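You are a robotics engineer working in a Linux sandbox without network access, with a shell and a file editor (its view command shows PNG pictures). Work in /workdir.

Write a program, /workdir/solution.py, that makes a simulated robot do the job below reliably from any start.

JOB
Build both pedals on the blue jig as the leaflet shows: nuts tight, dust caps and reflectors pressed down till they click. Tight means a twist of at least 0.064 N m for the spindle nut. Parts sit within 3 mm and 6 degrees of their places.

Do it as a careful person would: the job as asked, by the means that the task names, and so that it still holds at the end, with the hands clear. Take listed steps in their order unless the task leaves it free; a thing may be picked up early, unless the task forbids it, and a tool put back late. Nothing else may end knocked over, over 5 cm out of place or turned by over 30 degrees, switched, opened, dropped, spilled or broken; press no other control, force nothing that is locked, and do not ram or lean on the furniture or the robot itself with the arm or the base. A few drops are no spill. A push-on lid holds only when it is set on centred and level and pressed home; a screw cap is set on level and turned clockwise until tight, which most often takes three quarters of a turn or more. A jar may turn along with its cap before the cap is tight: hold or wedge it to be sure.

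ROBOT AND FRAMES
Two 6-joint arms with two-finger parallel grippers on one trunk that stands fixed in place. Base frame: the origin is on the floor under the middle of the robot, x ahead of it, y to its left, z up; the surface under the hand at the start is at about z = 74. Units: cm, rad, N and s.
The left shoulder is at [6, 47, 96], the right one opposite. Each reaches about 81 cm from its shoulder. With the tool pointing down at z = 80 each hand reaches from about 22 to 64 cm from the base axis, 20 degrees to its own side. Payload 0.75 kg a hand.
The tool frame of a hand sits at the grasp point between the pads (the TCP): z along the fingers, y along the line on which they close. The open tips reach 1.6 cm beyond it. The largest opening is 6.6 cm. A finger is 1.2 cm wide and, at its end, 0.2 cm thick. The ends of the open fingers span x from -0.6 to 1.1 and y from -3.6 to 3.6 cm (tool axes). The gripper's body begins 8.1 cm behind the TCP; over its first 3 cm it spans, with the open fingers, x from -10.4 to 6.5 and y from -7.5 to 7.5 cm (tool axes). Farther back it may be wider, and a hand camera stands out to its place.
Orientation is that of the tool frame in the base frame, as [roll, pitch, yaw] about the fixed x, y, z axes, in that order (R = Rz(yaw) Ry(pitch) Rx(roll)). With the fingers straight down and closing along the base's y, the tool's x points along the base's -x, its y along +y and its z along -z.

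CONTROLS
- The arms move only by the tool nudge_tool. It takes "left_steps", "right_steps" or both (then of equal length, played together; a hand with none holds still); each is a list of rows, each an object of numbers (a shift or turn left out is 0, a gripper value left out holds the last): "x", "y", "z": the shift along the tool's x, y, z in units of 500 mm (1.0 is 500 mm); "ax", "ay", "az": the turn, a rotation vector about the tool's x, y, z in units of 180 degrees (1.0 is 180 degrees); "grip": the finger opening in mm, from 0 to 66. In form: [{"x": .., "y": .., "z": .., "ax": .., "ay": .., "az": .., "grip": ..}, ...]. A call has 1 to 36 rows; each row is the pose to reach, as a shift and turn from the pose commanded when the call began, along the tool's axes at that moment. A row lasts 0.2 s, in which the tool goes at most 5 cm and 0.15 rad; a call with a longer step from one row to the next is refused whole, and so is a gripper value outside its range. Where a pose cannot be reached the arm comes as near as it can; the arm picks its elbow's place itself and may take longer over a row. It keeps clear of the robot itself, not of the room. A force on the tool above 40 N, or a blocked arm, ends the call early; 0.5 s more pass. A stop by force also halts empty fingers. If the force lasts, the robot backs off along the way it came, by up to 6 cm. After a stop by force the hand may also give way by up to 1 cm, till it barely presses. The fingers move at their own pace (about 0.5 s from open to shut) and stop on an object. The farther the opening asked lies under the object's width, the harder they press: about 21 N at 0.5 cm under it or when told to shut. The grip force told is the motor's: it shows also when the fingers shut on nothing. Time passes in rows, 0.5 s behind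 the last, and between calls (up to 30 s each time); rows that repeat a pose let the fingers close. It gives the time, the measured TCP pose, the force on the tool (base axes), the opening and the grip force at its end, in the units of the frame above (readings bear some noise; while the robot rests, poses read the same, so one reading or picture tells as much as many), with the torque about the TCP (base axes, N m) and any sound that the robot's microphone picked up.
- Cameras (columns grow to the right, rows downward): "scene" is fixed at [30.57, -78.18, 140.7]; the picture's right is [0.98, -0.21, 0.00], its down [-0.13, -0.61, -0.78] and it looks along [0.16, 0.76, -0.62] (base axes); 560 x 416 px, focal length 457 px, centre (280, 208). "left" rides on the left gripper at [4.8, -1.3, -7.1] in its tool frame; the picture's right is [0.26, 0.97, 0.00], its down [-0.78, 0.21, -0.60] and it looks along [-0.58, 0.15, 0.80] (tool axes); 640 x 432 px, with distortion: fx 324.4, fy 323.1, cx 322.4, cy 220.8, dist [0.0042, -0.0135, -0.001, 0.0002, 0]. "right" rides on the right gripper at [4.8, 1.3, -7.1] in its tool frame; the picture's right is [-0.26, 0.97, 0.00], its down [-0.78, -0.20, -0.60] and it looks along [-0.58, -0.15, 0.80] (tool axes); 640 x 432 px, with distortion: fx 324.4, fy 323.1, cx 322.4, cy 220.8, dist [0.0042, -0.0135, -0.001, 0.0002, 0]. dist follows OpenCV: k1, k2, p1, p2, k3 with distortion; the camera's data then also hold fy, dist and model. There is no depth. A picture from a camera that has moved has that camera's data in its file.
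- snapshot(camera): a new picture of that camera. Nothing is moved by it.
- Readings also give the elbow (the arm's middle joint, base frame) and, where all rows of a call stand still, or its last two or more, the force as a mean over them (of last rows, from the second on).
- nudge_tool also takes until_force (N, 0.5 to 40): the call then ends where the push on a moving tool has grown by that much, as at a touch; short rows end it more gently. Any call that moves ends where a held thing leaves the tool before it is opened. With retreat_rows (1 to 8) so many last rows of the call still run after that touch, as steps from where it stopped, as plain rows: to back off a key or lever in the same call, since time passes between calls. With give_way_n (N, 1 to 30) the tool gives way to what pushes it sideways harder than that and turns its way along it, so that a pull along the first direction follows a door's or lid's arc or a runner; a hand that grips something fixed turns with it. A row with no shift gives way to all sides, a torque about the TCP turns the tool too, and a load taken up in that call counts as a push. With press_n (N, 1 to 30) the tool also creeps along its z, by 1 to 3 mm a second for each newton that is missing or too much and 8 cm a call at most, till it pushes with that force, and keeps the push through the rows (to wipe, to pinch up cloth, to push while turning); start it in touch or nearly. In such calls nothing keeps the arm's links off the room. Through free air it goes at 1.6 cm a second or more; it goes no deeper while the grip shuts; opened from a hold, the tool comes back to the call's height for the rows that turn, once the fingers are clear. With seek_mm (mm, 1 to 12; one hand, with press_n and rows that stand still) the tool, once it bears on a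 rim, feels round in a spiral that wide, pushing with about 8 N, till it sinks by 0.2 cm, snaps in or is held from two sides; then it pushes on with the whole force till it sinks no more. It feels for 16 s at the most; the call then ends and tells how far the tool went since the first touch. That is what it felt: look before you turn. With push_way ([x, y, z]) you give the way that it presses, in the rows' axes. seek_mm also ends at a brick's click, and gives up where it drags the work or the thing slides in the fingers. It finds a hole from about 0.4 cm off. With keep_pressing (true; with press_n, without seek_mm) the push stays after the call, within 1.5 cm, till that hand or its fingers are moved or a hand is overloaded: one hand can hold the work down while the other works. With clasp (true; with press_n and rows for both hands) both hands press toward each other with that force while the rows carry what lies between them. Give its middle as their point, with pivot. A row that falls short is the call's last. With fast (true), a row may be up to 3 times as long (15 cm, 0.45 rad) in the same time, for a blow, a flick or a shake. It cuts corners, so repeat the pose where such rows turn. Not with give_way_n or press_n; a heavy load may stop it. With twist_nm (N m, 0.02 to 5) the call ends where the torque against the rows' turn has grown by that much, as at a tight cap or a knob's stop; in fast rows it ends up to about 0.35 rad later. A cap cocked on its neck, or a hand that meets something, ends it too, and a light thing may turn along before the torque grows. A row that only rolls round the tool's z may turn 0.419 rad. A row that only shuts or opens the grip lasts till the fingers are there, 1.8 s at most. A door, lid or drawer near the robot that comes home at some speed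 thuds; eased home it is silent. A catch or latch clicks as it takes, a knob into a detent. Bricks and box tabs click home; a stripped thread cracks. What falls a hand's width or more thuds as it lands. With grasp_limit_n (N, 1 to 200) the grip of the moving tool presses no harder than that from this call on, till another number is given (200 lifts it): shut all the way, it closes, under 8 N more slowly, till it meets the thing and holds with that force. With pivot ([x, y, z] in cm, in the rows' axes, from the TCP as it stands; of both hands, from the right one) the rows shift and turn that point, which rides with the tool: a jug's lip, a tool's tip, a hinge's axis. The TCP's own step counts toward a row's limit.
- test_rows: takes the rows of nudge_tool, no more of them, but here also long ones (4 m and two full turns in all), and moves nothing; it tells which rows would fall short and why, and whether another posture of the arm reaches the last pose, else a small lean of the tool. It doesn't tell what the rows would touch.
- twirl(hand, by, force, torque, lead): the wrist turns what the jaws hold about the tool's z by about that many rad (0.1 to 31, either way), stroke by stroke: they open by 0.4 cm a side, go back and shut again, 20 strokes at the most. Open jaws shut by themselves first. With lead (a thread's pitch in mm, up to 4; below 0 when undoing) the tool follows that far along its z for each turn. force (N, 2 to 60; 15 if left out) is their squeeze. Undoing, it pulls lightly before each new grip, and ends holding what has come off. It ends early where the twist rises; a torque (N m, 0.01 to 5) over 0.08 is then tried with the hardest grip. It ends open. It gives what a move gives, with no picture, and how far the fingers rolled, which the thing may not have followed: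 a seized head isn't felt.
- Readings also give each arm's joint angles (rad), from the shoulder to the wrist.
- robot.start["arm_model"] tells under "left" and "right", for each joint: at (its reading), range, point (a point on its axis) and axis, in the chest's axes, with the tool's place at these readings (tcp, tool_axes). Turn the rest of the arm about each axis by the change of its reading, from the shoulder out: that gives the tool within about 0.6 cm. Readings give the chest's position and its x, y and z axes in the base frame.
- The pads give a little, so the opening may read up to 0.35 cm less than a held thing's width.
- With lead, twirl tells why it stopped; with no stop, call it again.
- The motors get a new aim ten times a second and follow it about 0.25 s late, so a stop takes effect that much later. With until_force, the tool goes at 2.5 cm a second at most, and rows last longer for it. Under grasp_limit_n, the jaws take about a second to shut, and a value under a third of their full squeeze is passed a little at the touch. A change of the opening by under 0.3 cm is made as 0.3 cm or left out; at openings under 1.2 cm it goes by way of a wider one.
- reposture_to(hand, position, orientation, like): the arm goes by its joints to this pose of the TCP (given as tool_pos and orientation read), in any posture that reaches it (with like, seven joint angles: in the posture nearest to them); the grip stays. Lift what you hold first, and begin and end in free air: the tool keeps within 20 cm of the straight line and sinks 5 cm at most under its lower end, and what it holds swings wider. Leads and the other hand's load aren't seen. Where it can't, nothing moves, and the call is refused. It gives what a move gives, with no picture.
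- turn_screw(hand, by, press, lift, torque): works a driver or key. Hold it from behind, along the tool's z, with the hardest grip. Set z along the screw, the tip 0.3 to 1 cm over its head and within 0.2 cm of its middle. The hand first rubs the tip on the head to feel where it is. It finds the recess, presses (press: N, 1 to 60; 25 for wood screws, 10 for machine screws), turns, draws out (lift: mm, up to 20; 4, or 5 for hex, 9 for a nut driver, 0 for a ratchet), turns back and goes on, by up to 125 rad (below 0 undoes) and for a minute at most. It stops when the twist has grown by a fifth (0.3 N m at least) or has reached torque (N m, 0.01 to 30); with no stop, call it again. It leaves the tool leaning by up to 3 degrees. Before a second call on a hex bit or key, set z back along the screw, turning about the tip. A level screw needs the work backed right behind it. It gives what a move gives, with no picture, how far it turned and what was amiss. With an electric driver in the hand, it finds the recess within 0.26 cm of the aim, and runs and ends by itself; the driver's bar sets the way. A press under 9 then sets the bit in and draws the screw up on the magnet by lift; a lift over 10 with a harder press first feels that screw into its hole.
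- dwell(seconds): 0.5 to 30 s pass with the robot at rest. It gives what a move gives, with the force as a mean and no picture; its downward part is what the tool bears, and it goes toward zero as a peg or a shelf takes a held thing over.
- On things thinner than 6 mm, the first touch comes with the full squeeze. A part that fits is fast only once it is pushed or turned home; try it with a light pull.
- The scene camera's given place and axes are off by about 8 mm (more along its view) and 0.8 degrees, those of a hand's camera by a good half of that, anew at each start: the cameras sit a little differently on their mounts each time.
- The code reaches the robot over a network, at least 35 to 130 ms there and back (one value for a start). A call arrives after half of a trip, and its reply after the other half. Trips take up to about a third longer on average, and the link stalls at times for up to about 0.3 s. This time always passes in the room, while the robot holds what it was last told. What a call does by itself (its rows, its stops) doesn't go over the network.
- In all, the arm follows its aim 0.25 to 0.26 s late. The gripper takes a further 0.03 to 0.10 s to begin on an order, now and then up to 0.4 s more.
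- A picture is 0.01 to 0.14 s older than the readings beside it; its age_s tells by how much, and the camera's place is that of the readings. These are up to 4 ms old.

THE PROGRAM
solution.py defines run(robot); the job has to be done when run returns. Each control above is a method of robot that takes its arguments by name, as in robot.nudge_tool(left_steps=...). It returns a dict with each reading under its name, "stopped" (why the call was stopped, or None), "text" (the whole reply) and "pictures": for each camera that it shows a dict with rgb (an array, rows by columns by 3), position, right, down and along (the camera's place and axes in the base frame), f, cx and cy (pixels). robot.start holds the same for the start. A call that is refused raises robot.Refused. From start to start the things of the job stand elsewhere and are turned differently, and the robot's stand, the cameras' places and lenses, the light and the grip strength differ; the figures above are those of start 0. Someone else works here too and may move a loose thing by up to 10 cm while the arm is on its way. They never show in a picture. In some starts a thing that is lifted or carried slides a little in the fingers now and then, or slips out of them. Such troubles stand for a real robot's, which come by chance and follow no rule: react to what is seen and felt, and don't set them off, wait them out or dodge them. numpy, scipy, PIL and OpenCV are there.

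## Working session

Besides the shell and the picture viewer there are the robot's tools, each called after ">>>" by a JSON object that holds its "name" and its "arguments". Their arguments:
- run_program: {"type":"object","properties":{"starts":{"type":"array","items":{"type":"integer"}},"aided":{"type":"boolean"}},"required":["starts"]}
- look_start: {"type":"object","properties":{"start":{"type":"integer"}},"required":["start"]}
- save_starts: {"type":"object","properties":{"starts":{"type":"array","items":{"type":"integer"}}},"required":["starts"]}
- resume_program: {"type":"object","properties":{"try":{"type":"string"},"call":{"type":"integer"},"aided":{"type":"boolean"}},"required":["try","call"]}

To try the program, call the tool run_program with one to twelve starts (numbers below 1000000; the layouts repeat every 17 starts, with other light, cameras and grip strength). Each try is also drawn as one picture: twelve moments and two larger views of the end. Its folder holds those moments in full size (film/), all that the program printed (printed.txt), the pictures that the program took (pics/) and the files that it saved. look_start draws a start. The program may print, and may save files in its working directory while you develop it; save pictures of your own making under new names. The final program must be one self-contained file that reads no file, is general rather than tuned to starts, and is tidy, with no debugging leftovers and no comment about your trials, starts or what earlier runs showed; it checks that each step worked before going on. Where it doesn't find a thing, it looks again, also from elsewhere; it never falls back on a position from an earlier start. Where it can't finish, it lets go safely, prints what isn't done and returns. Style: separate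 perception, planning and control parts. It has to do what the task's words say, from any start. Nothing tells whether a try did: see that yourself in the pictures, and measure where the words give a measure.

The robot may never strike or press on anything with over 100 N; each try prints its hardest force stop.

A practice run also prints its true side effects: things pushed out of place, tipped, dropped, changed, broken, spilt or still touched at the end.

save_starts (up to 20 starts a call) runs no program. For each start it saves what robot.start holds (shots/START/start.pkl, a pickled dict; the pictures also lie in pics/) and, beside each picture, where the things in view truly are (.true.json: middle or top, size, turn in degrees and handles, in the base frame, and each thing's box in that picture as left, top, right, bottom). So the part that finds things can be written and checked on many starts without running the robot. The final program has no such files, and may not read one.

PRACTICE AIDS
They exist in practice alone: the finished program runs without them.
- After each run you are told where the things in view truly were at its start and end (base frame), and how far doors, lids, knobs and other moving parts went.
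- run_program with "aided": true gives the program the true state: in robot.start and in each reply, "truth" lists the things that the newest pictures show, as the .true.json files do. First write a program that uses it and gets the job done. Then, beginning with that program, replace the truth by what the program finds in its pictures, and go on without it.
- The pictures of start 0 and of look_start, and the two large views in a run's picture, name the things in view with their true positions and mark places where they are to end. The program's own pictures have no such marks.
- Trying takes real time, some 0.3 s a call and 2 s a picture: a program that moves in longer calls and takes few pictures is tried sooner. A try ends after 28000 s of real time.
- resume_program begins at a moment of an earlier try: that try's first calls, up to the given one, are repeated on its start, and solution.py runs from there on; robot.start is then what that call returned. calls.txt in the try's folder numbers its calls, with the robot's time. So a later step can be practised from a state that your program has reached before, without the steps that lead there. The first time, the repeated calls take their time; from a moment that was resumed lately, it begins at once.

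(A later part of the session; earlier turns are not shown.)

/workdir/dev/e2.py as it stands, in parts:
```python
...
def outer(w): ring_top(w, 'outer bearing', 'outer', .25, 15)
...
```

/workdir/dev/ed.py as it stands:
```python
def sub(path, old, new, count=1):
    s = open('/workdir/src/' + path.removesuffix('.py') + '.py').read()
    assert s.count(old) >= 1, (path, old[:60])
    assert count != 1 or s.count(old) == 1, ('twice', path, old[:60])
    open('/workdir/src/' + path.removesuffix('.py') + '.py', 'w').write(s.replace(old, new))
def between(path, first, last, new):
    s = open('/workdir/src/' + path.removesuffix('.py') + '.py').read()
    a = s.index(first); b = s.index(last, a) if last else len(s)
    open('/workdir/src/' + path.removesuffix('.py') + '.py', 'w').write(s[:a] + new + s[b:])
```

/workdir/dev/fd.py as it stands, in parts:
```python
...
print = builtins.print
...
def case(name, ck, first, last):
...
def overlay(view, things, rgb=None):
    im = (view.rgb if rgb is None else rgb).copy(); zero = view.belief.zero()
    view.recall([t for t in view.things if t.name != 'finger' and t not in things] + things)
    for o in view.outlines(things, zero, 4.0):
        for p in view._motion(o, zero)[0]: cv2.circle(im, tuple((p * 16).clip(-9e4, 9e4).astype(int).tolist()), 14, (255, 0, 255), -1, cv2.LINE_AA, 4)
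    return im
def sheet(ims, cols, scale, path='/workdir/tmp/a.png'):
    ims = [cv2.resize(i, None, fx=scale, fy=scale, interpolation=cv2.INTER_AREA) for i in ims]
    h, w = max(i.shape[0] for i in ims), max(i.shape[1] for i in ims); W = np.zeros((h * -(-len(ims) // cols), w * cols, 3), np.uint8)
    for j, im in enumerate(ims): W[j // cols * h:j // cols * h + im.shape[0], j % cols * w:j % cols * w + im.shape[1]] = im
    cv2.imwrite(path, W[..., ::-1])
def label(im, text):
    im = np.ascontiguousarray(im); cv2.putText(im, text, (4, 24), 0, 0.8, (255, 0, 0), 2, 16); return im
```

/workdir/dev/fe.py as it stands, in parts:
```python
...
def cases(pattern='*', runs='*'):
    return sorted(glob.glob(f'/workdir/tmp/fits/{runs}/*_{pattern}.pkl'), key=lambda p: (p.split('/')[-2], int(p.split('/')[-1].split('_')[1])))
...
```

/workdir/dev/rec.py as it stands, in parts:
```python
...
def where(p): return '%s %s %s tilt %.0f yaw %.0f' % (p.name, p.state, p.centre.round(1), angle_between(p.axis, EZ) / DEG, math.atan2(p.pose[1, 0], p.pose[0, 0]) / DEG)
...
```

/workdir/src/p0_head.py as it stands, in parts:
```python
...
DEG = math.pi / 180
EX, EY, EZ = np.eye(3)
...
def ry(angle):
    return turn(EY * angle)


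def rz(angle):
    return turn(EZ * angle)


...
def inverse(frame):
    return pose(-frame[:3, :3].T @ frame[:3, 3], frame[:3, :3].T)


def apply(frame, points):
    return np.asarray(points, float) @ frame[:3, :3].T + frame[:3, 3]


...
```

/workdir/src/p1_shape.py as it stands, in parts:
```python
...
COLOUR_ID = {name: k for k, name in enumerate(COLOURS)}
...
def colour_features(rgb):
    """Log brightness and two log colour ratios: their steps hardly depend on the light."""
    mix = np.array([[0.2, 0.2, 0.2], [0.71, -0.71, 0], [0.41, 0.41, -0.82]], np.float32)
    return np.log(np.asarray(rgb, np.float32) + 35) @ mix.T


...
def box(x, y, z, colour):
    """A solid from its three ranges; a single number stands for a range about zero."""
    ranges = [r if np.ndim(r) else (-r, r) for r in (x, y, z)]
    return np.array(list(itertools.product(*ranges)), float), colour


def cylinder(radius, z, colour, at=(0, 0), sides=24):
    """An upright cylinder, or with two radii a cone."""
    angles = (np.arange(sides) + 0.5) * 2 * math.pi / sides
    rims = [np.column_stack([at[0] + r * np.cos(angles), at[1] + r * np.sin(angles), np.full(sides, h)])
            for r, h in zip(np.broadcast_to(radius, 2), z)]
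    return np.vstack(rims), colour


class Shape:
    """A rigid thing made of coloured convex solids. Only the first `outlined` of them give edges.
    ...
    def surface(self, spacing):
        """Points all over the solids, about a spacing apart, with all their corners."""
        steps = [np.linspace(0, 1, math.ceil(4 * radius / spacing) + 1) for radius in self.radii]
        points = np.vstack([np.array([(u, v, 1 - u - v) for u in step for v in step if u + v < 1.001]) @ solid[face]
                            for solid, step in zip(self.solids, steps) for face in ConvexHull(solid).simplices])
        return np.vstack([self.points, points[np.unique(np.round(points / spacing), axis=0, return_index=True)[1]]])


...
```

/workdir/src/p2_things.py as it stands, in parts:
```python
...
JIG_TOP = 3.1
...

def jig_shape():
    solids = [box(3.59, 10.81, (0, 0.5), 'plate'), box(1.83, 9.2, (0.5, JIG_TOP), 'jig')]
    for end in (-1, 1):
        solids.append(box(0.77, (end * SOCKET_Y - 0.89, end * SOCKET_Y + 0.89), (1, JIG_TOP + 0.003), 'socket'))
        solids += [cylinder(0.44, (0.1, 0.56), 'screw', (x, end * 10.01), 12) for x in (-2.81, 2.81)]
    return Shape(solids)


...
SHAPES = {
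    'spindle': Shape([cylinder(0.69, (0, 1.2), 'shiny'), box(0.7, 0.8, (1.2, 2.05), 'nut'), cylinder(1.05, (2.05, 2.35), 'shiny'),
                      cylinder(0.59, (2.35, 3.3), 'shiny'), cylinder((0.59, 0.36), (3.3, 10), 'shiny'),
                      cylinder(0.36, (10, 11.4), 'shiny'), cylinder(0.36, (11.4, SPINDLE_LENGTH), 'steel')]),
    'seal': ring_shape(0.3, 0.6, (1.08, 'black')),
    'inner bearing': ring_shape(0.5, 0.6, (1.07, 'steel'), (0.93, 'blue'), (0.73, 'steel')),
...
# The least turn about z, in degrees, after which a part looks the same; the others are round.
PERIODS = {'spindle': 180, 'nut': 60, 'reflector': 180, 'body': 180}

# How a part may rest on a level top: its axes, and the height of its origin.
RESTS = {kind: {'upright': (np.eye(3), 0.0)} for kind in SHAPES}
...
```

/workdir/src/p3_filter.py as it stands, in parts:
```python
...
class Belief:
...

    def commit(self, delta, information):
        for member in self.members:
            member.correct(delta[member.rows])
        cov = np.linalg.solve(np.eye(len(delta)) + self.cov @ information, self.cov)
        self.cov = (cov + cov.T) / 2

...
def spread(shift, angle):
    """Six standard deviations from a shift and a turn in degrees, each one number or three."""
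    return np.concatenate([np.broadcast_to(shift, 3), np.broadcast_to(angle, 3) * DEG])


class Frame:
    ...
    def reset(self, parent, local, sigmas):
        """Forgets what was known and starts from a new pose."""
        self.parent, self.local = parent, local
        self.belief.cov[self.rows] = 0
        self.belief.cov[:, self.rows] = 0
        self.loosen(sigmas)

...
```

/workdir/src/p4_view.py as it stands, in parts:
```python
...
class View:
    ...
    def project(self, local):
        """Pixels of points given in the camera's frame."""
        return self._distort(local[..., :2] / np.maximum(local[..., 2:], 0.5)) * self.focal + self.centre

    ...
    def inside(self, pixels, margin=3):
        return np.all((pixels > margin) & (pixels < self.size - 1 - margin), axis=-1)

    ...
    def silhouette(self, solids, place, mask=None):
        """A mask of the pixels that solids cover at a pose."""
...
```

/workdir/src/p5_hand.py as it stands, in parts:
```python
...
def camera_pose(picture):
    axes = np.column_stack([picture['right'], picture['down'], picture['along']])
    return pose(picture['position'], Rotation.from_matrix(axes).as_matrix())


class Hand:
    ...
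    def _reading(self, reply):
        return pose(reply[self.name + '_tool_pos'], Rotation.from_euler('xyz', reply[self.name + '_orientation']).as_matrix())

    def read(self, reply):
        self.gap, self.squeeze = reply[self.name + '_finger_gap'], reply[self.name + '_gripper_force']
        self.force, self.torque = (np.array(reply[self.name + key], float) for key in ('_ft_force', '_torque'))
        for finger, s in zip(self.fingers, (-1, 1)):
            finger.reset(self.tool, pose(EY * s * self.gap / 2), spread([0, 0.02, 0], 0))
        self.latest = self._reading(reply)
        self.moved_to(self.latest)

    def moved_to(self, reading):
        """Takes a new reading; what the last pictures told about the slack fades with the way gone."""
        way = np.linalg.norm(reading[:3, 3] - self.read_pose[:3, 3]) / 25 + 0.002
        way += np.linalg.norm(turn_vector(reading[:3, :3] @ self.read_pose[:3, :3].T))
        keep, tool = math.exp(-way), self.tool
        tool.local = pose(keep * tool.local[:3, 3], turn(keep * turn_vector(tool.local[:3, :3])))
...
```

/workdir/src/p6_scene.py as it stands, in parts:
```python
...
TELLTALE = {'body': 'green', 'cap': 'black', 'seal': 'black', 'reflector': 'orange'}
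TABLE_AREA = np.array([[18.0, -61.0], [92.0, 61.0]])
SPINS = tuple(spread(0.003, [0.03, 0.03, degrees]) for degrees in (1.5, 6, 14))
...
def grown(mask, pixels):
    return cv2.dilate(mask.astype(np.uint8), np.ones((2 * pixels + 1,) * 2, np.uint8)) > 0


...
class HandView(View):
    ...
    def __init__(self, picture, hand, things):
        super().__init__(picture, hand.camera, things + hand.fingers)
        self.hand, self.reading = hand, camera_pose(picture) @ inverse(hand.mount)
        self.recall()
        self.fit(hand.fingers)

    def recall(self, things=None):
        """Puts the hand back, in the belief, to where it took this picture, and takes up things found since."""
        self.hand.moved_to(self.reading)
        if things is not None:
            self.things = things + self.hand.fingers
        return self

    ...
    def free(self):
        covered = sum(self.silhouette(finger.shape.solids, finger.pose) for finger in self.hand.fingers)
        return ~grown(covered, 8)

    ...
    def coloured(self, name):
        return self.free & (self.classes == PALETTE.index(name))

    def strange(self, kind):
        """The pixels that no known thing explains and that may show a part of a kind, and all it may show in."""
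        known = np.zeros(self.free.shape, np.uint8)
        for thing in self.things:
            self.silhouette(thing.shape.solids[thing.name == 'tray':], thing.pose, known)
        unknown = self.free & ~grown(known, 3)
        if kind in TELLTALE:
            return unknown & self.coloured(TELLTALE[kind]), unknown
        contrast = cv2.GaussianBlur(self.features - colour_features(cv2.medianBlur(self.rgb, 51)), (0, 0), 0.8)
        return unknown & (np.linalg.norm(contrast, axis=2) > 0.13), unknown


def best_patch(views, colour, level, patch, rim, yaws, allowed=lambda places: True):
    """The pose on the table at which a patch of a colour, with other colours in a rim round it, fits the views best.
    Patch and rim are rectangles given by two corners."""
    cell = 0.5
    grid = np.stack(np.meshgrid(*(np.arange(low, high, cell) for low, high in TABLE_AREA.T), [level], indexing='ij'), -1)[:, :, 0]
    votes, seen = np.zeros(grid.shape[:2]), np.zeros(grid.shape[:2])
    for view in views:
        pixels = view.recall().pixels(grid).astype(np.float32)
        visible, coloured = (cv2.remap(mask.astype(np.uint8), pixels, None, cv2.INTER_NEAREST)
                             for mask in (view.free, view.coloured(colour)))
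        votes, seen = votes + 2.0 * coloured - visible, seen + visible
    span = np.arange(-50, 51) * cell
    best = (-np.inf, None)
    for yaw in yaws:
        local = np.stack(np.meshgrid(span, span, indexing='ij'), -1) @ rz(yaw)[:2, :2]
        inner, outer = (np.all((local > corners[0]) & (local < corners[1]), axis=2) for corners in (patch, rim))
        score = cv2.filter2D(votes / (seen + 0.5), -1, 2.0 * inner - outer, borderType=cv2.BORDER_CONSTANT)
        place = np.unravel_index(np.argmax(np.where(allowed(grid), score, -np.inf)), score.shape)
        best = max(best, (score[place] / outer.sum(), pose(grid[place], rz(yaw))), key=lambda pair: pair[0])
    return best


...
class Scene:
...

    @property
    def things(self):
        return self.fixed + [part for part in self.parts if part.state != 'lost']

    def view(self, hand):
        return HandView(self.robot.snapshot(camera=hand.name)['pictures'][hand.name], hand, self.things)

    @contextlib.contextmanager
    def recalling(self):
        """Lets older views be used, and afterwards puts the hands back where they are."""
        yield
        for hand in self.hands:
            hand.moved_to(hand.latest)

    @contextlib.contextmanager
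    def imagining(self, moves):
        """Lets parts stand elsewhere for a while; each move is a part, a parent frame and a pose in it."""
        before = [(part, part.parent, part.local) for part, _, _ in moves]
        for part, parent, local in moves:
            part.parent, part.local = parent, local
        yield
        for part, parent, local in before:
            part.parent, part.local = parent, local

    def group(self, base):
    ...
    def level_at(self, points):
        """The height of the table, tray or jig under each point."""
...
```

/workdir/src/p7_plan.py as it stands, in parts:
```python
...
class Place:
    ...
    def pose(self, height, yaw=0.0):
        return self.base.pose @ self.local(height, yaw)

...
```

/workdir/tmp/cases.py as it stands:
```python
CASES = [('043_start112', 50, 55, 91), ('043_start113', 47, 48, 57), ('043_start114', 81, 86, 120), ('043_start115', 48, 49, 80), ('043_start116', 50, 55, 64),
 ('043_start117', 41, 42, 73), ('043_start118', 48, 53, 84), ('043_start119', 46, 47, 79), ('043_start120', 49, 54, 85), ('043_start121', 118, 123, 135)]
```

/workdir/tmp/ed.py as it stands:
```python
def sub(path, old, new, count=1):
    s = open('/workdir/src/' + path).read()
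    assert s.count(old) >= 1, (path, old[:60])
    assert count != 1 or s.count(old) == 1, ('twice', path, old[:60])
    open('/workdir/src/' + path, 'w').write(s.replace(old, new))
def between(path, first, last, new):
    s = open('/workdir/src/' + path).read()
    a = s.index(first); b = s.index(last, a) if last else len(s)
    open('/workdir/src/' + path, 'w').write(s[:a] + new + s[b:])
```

View /workdir/tmp/a.png

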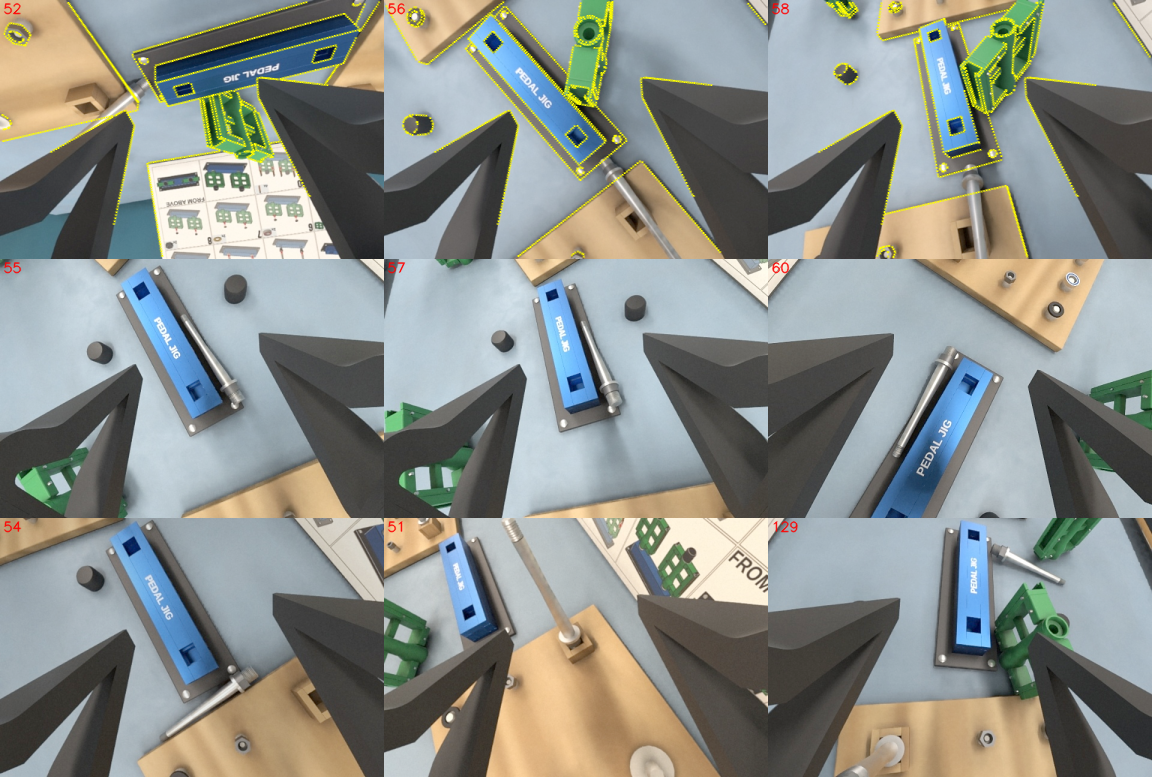

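```bash
cd /workdir; cp -r src tmp/src_044; cd dev; python - <<'EOF'
from ed import *
# --- things
sub('p2_things', "box(0.7, 0.8, (1.2, 2.05), 'nut'), cylinder(1.05, (2.05, 2.35), 'shiny'),\n                      cylinder(0.59, (2.35, 3.3), 'shiny'), cylinder((0.59, 0.36), (3.3, 10), 'shiny'),\n                      cylinder(0.36, (10, 11.4), 'shiny'), cylinder",
    "cylinder(0.85, (1.2, 2.05), 'nut', sides=6),\n                      cylinder(1.05, (2.05, 2.35), 'shiny'), cylinder(0.59, (2.35, 3.3), 'shiny'),\n                      cylinder((0.59, 0.36), (3.3, 10), 'shiny'), cylinder(0.36, (10, 11.4), 'shiny'),\n                      cylinder")
sub('p2_things', "PERIODS = {'spindle': 180,", "PERIODS = {'spindle': 60,")
sub('p2_things', """def jig_shape():
""", '''def jig_shape():
    """The plate, the block, its sockets and screws, and last the place of its lettering."""
''')
sub('p2_things', """for x in (-2.81, 2.81)]
    return Shape(solids)""", """for x in (-2.81, 2.81)]
    return Shape(solids + [box(0.8, 3.6, (1, JIG_TOP + 0.003), 'jig')], outlined=len(solids))""")
between('p2_things', "# How a part may rest on a level top", None, '''# How a part rests steadily on a level top, and how else it may land there.
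UPRIGHT, INVERTED, LYING, LYING_TURNED = np.eye(3), ry(math.pi), ry(90 * DEG), ry(90 * DEG) @ rz(90 * DEG)
RESTS = {kind: [UPRIGHT] for kind in SHAPES} | {'spindle': [ry(93.7 * DEG)], 'reflector': [LYING], 'cap': [UPRIGHT, INVERTED, LYING]}
LANDINGS = {kind: [LYING] for kind in SHAPES} | {'spindle': [UPRIGHT], 'reflector': [LYING_TURNED], 'cap': [],
                                                 'body': [ry(1 * DEG) @ LYING_TURNED, LYING, INVERTED]}


def resting(shape, axes, spot):
    """The pose in which a shape with some axes has its middle over a spot and touches the spot's level."""
    middle = axes @ shape.middle
    return pose(spot - [middle[0], middle[1], (shape.points @ axes[2]).min()], axes)

''')
# --- filter
sub('p3_filter', '''    def commit(self, delta, information):''', '''    @contextlib.contextmanager
    def trying(self):
        """Whatever is taken in meanwhile is forgotten afterwards."""
        cov, states = self.cov.copy(), [dict(vars(member)) for member in self.members]
        yield
        self.cov = cov
        for member, state in zip(self.members, states):
            vars(member).update(state)

    def commit(self, delta, information):''')
# --- hand
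sub('p5_hand', '''        for finger, s in zip(self.fingers, (-1, 1)):
            finger.reset(self.tool, pose(EY * s * self.gap / 2), spread([0, 0.02, 0], 0))
        self.latest = self._reading(reply)
        self.moved_to(self.latest)

    def moved_to(self, reading):
        """Takes a new reading; what the last pictures told about the slack fades with the way gone."""
''', '''        self.latest = self._reading(reply)
        self.moved_to(self.latest, self.gap)

    def moved_to(self, reading, gap):
        """Takes a new reading; what the last pictures told about the slack fades with the way gone."""
        for finger, s in zip(self.fingers, (-1, 1)):
            finger.reset(self.tool, pose(EY * s * gap / 2), spread([0, 0.02, 0], 0))
''')
# --- scene
sub('p6_scene', "self.hand, self.reading = hand, camera_pose(picture) @ inverse(hand.mount)", "self.hand, self.reading, self.gap = hand, camera_pose(picture) @ inverse(hand.mount), hand.gap")
sub('p6_scene', "self.hand.moved_to(self.reading)", "self.hand.moved_to(self.reading, self.gap)")
sub('p6_scene', "hand.moved_to(hand.latest)", "hand.moved_to(hand.latest, hand.gap)")
sub('p6_scene', "TABLE_AREA = np.array", "BACKDROPS = {'table': 0.05, 'wood': 0.12, 'jig': 0.25, 'plate': 0.14}\nTABLE_AREA = np.array")
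between('p6_scene', "    def strange(self, kind):", "\n\ndef best_patch", '''    def _backdrop(self):
        """The colour of the bare top that each pixel should show, or -1 where a known thing is in the way."""
        expected = np.full(self.free.shape, COLOUR_ID['table'])
        solids = [(thing, k, thing.pose) for thing in self.things for k in range(len(thing.shape.solids))]
        for thing, k, place in sorted(solids, key=lambda one: apply(one[2], one[0].shape.solids[one[1]])[:, 2].max()):
            solid = thing.shape.solids[k]
            expected[self.silhouette([solid], place) > 0] = -1
            if (thing.name, k) in (('tray', 0), ('jig', 0), ('jig', 1)):
                expected[self.silhouette([solid[solid[:, 2] == solid[:, 2].max()]], place) > 0] = thing.shape.colours[k]
        return expected

    def evidence(self, kind):
        """Per pixel, from 1 where a part of a kind seems to show to -1 where a bare top does; 0 where that can't be told.
        A part with no colour of its own shows by differing from the top around it by more than that top varies."""
        expected, smooth = self._backdrop(), cv2.GaussianBlur(self.features, (0, 0), 1.0)
        result = np.zeros(expected.shape, np.float32)
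        for name, variation in BACKDROPS.items():
            area = self.free & ~grown(expected != COLOUR_ID[name], 3)
            if kind in TELLTALE:
                result[area] = (2.0 * self.coloured(TELLTALE[kind])[area] - 1) * ((name, TELLTALE[kind]) != ('plate', 'black'))
            elif area.any():
                filled = np.where(area[..., None], self.rgb, np.median(self.rgb[area], axis=0).astype(np.uint8))
                change = (smooth - colour_features(cv2.medianBlur(filled, 51)))[area]
                change[:, 0] *= np.where(change[:, 0] > 0, 0.7, 0.3)
                result[area] = np.clip(2 * np.linalg.norm(change, axis=1) / variation - 2, -1, 1)
        return cv2.GaussianBlur(result, (0, 0), 1.0)


class Hunt:
    """Searches the evidence of some views for the poses of a part that agree with it best."""

    def __init__(self, scene, part, views):
        self.scene, self.shape, self.rng = scene, part.shape, np.random.default_rng(0)
        self.ways = RESTS[part.name] + LANDINGS[part.name]
        self.maps = [(view, inverse(view.recall(scene.things).camera.pose), view.evidence(part.name)) for view in views]
        points = part.shape.surface(part.shape.radius / 8)[len(part.shape.points):]
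        self.points = self.rng.permutation(points)[:70] - part.shape.middle

    def _evidence(self, points):
        """The sum over the views of the evidence at points, which come in rows."""
        total, middle = np.zeros(points.shape[:2]), points.mean((0, 1))
        for view, camera, evidence in self.maps:
            if np.ptp(points) > 60 or view.inside(view.project(apply(camera, middle)), -120):
                total += cv2.remap(evidence, view.project(apply(camera, points)).astype(np.float32), None, cv2.INTER_LINEAR)
        return total

    def agreement(self, middles, axes):
        """How well each of many poses agrees with the views, less a toll for sinking into a top or hovering over it."""
        points = middles[:, None] + self.points @ axes.transpose(0, 2, 1)
        heights = points[..., 2] - self.scene.level_at(points.reshape(-1, 3)).reshape(points.shape[:2])
        toll = np.maximum(-heights.min(1) - 0.2, 0) * 0.3 + np.maximum(heights.min(1) - 0.2, 0) * 0.06
        return self._evidence(points).mean(1) - toll

    def _seeds(self, near, within):
        """The points on or over the tops where the views agree most that something is."""
        grid = np.stack(np.meshgrid(*(np.arange(low, high, 0.4) for low, high in TABLE_AREA.T), [0.0], indexing='ij'), -1)[:, :, 0]
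        grid[..., 2] = self.scene.level_at(grid.reshape(-1, 3)).reshape(grid.shape[:2])
        layers = np.array([grid + share * self.shape.radius * EZ for share in (0.1, 0.4, 1)])
        values = np.array([cv2.blur(self._evidence(layer), (3, 3)) for layer in layers])
        values[:, np.linalg.norm((grid - near)[..., :2], axis=2) > within] = 0
        for _ in range(8):
            best = np.unravel_index(np.argmax(values), values.shape)
            if values[best] < 0.25:
                return
            yield layers[best]
            values[np.linalg.norm((layers - layers[best])[..., :2], axis=3) < max(self.shape.radius * 0.7, 2)] = 0

    def _evolve(self, middles, axes, level):
        """Improves poses by ever smaller random changes, on their level or in all ways; gives the best and its agreement."""
        for size in (1, 1, 0.7, 0.5, 0.35, 0.25, 0.15):
            scores = self.agreement(middles, axes)
            best = np.argsort(-scores)[:10][np.arange(240) % 10]
            shifts, turns = self.rng.normal(size=(2, 240, 3)) * size * (np.arange(240) >= 10)[:, None]
            shifts, turns = (shifts * [1, 1, 0], turns * EZ) if level else (shifts, turns)
            middles = middles[best] + shifts * (0.3 + 0.1 * self.shape.radius)
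            axes = Rotation.from_rotvec(turns * 0.25).as_matrix() @ axes[best]
        return scores.max(), pose(middles[0] - axes[0] @ self.shape.middle, axes[0])

    def poses(self, near, within):
        """The best poses near a point, each with its agreement and whether it rests level."""
        found = []
        for seed, way in itertools.product(self._seeds(near, within), self.ways):
            axes = Rotation.from_rotvec(np.outer(self.rng.uniform(0, 2 * math.pi, 600), EZ)).as_matrix() @ way
            middles = seed - np.einsum('ijk,ik->ij', axes, self.rng.choice(self.points, 600))
            middles[:, 2] = self.scene.level_at(middles) + apply(resting(self.shape, way, 0 * EZ), self.shape.middle)[2]
            found += [(*self._evolve(middles, axes, level), level) for level in (True, False)]
        return sorted(found, key=lambda one: -one[0])
''')
EOF
cat > ../tmp/s3.py <<'EOF'
exec(open('/workdir/dev/fd.py').read())
exec(open('/workdir/tmp/cases.py').read())
def old(job):
    job.scene.jig.shape = jig_shape()
ims = []
for c in CASES[int(sys.argv[1]):int(sys.argv[2])]:
    job, views = case(c[0], c[1], c[2], c[2] + 9); old(job); views = views[:3]
    part = next(p for p in job.scene.parts if p.state == 'lost'); t = time.time()
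    hunt = Hunt(job.scene, part, views); t1 = time.time() - t; found = hunt.poses(part.centre, 30)
    print(c[0], '%.1f %.1f' % (t1, time.time() - t), len(found))
    for s, T, level in found[:4]: part.local = T; print('   %.2f' % s, level, where(part))
    part.local = found[0][1]
    for v in views: ims.append(label(overlay(v, [part]), '%s %d' % (c[0][-3:], v.number)))
sheet(ims, 6, 0.5)
EOF
cd ..; OMP_NUM_THREADS=1 python tmp/s3.py 0 10
```

```text
043_start112 0.4 2.3 32
   0.99 False spindle lost [59.5  9.7 74.5] tilt 93 yaw 161
   0.95 False spindle lost [59.6 10.2 74.6] tilt 90 yaw 10
   0.95 False spindle lost [59.6 10.6 74.3] tilt 92 yaw 147
   0.94 True spindle lost [59.6 10.5 74.8] tilt 94 yaw 82
043_start113 0.4 1.9 24
   1.52 False spindle lost [ 59.2 -16.6  81.6] tilt 6 yaw -65
   1.25 False spindle lost [ 76.  -14.5  79.6] tilt 32 yaw 153
   1.20 True spindle lost [ 59.  -17.   81.7] tilt 0 yaw -64
   1.15 False spindle lost [ 76.  -14.4  79.1] tilt 40 yaw -33
043_start114 0.4 2.1 28
   2.05 False spindle lost [ 47.5 -11.   74.4] tilt 93 yaw 35
   2.00 False spindle lost [ 47.5 -11.   74.6] tilt 93 yaw -18
   1.99 True spindle lost [ 47.5 -11.1  74.8] tilt 94 yaw 4
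   1.99 True spindle lost [ 47.6 -11.1  74.8] tilt 94 yaw 3
043_start115 0.4 2.3 32
   2.50 True spindle lost [ 60.2 -14.7  80.3] tilt 0 yaw -72
   2.49 False spindle lost [ 60.2 -14.7  80.3] tilt 0 yaw -77
   1.00 False spindle lost [ 63.2 -17.4  77.2] tilt 63 yaw -23
   0.84 True spindle lost [58.6 -9.5 74.8] tilt 94 yaw -76
043_start116 0.4 2.1 28
   1.71 False spindle lost [ 55.4 -16.   80. ] tilt 14 yaw 167
   1.43 False spindle lost [ 53.8 -22.   77. ] tilt 73 yaw -96
   1.42 True spindle lost [ 54.8 -16.7  80.3] tilt 0 yaw 12
   1.42 False spindle lost [ 53.7 -21.8  77.1] tilt 69 yaw -100
043_start117 0.4 0.9 8
   0.09 False spindle lost [ 67.9 -26.8  80. ] tilt 12 yaw 155
   0.07 False spindle lost [ 57.7 -22.7  82.6] tilt 10 yaw 2
   0.06 True spindle lost [ 69.  -27.1  80.3] tilt 0 yaw 173
   0.06 False spindle lost [ 74.5 -28.1  75.7] tilt 80 yaw -18
043_start118 0.4 1.4 16
   2.20 False spindle lost [ 52.  -11.2  74.2] tilt 93 yaw 91
   2.18 False spindle lost [ 52.1 -11.1  74.1] tilt 92 yaw 4
   2.16 False spindle lost [ 50.  -11.5  74.4] tilt 92 yaw 91
   2.04 True spindle lost [ 52.  -11.2  74.8] tilt 94 yaw 8
043_start119 0.4 1.4 16
   0.77 False spindle lost [ 63.3 -13.5  82. ] tilt 9 yaw 54
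   0.67 False spindle lost [49.4 -7.9 78.5] tilt 52 yaw 17
   0.64 False spindle lost [48.7 -7.5 77.8] tilt 55 yaw -11
   0.58 True spindle lost [ 63.3 -13.3  81.7] tilt 0 yaw 69
043_start120 0.4 2.1 28
   1.33 False spindle lost [57.5 -4.8 80.5] tilt 17 yaw -94
   1.19 False spindle lost [57.6 -1.9 75.2] tilt 86 yaw 30
   1.16 True spindle lost [57.7 -2.3 75.3] tilt 94 yaw -87
   1.14 False spindle lost [57.6 -0.3 74.6] tilt 95 yaw -40
043_start121 0.4 2.4 32
   1.94 False spindle lost [43.9 -4.5 74.4] tilt 95 yaw 63
   1.89 False spindle lost [43.7 -4.8 74.2] tilt 95 yaw 75
   1.82 True spindle lost [44.  -4.4 74.8] tilt 94 yaw -16
   1.82 True spindle lost [44.  -4.3 74.8] tilt 94 yaw -18
```

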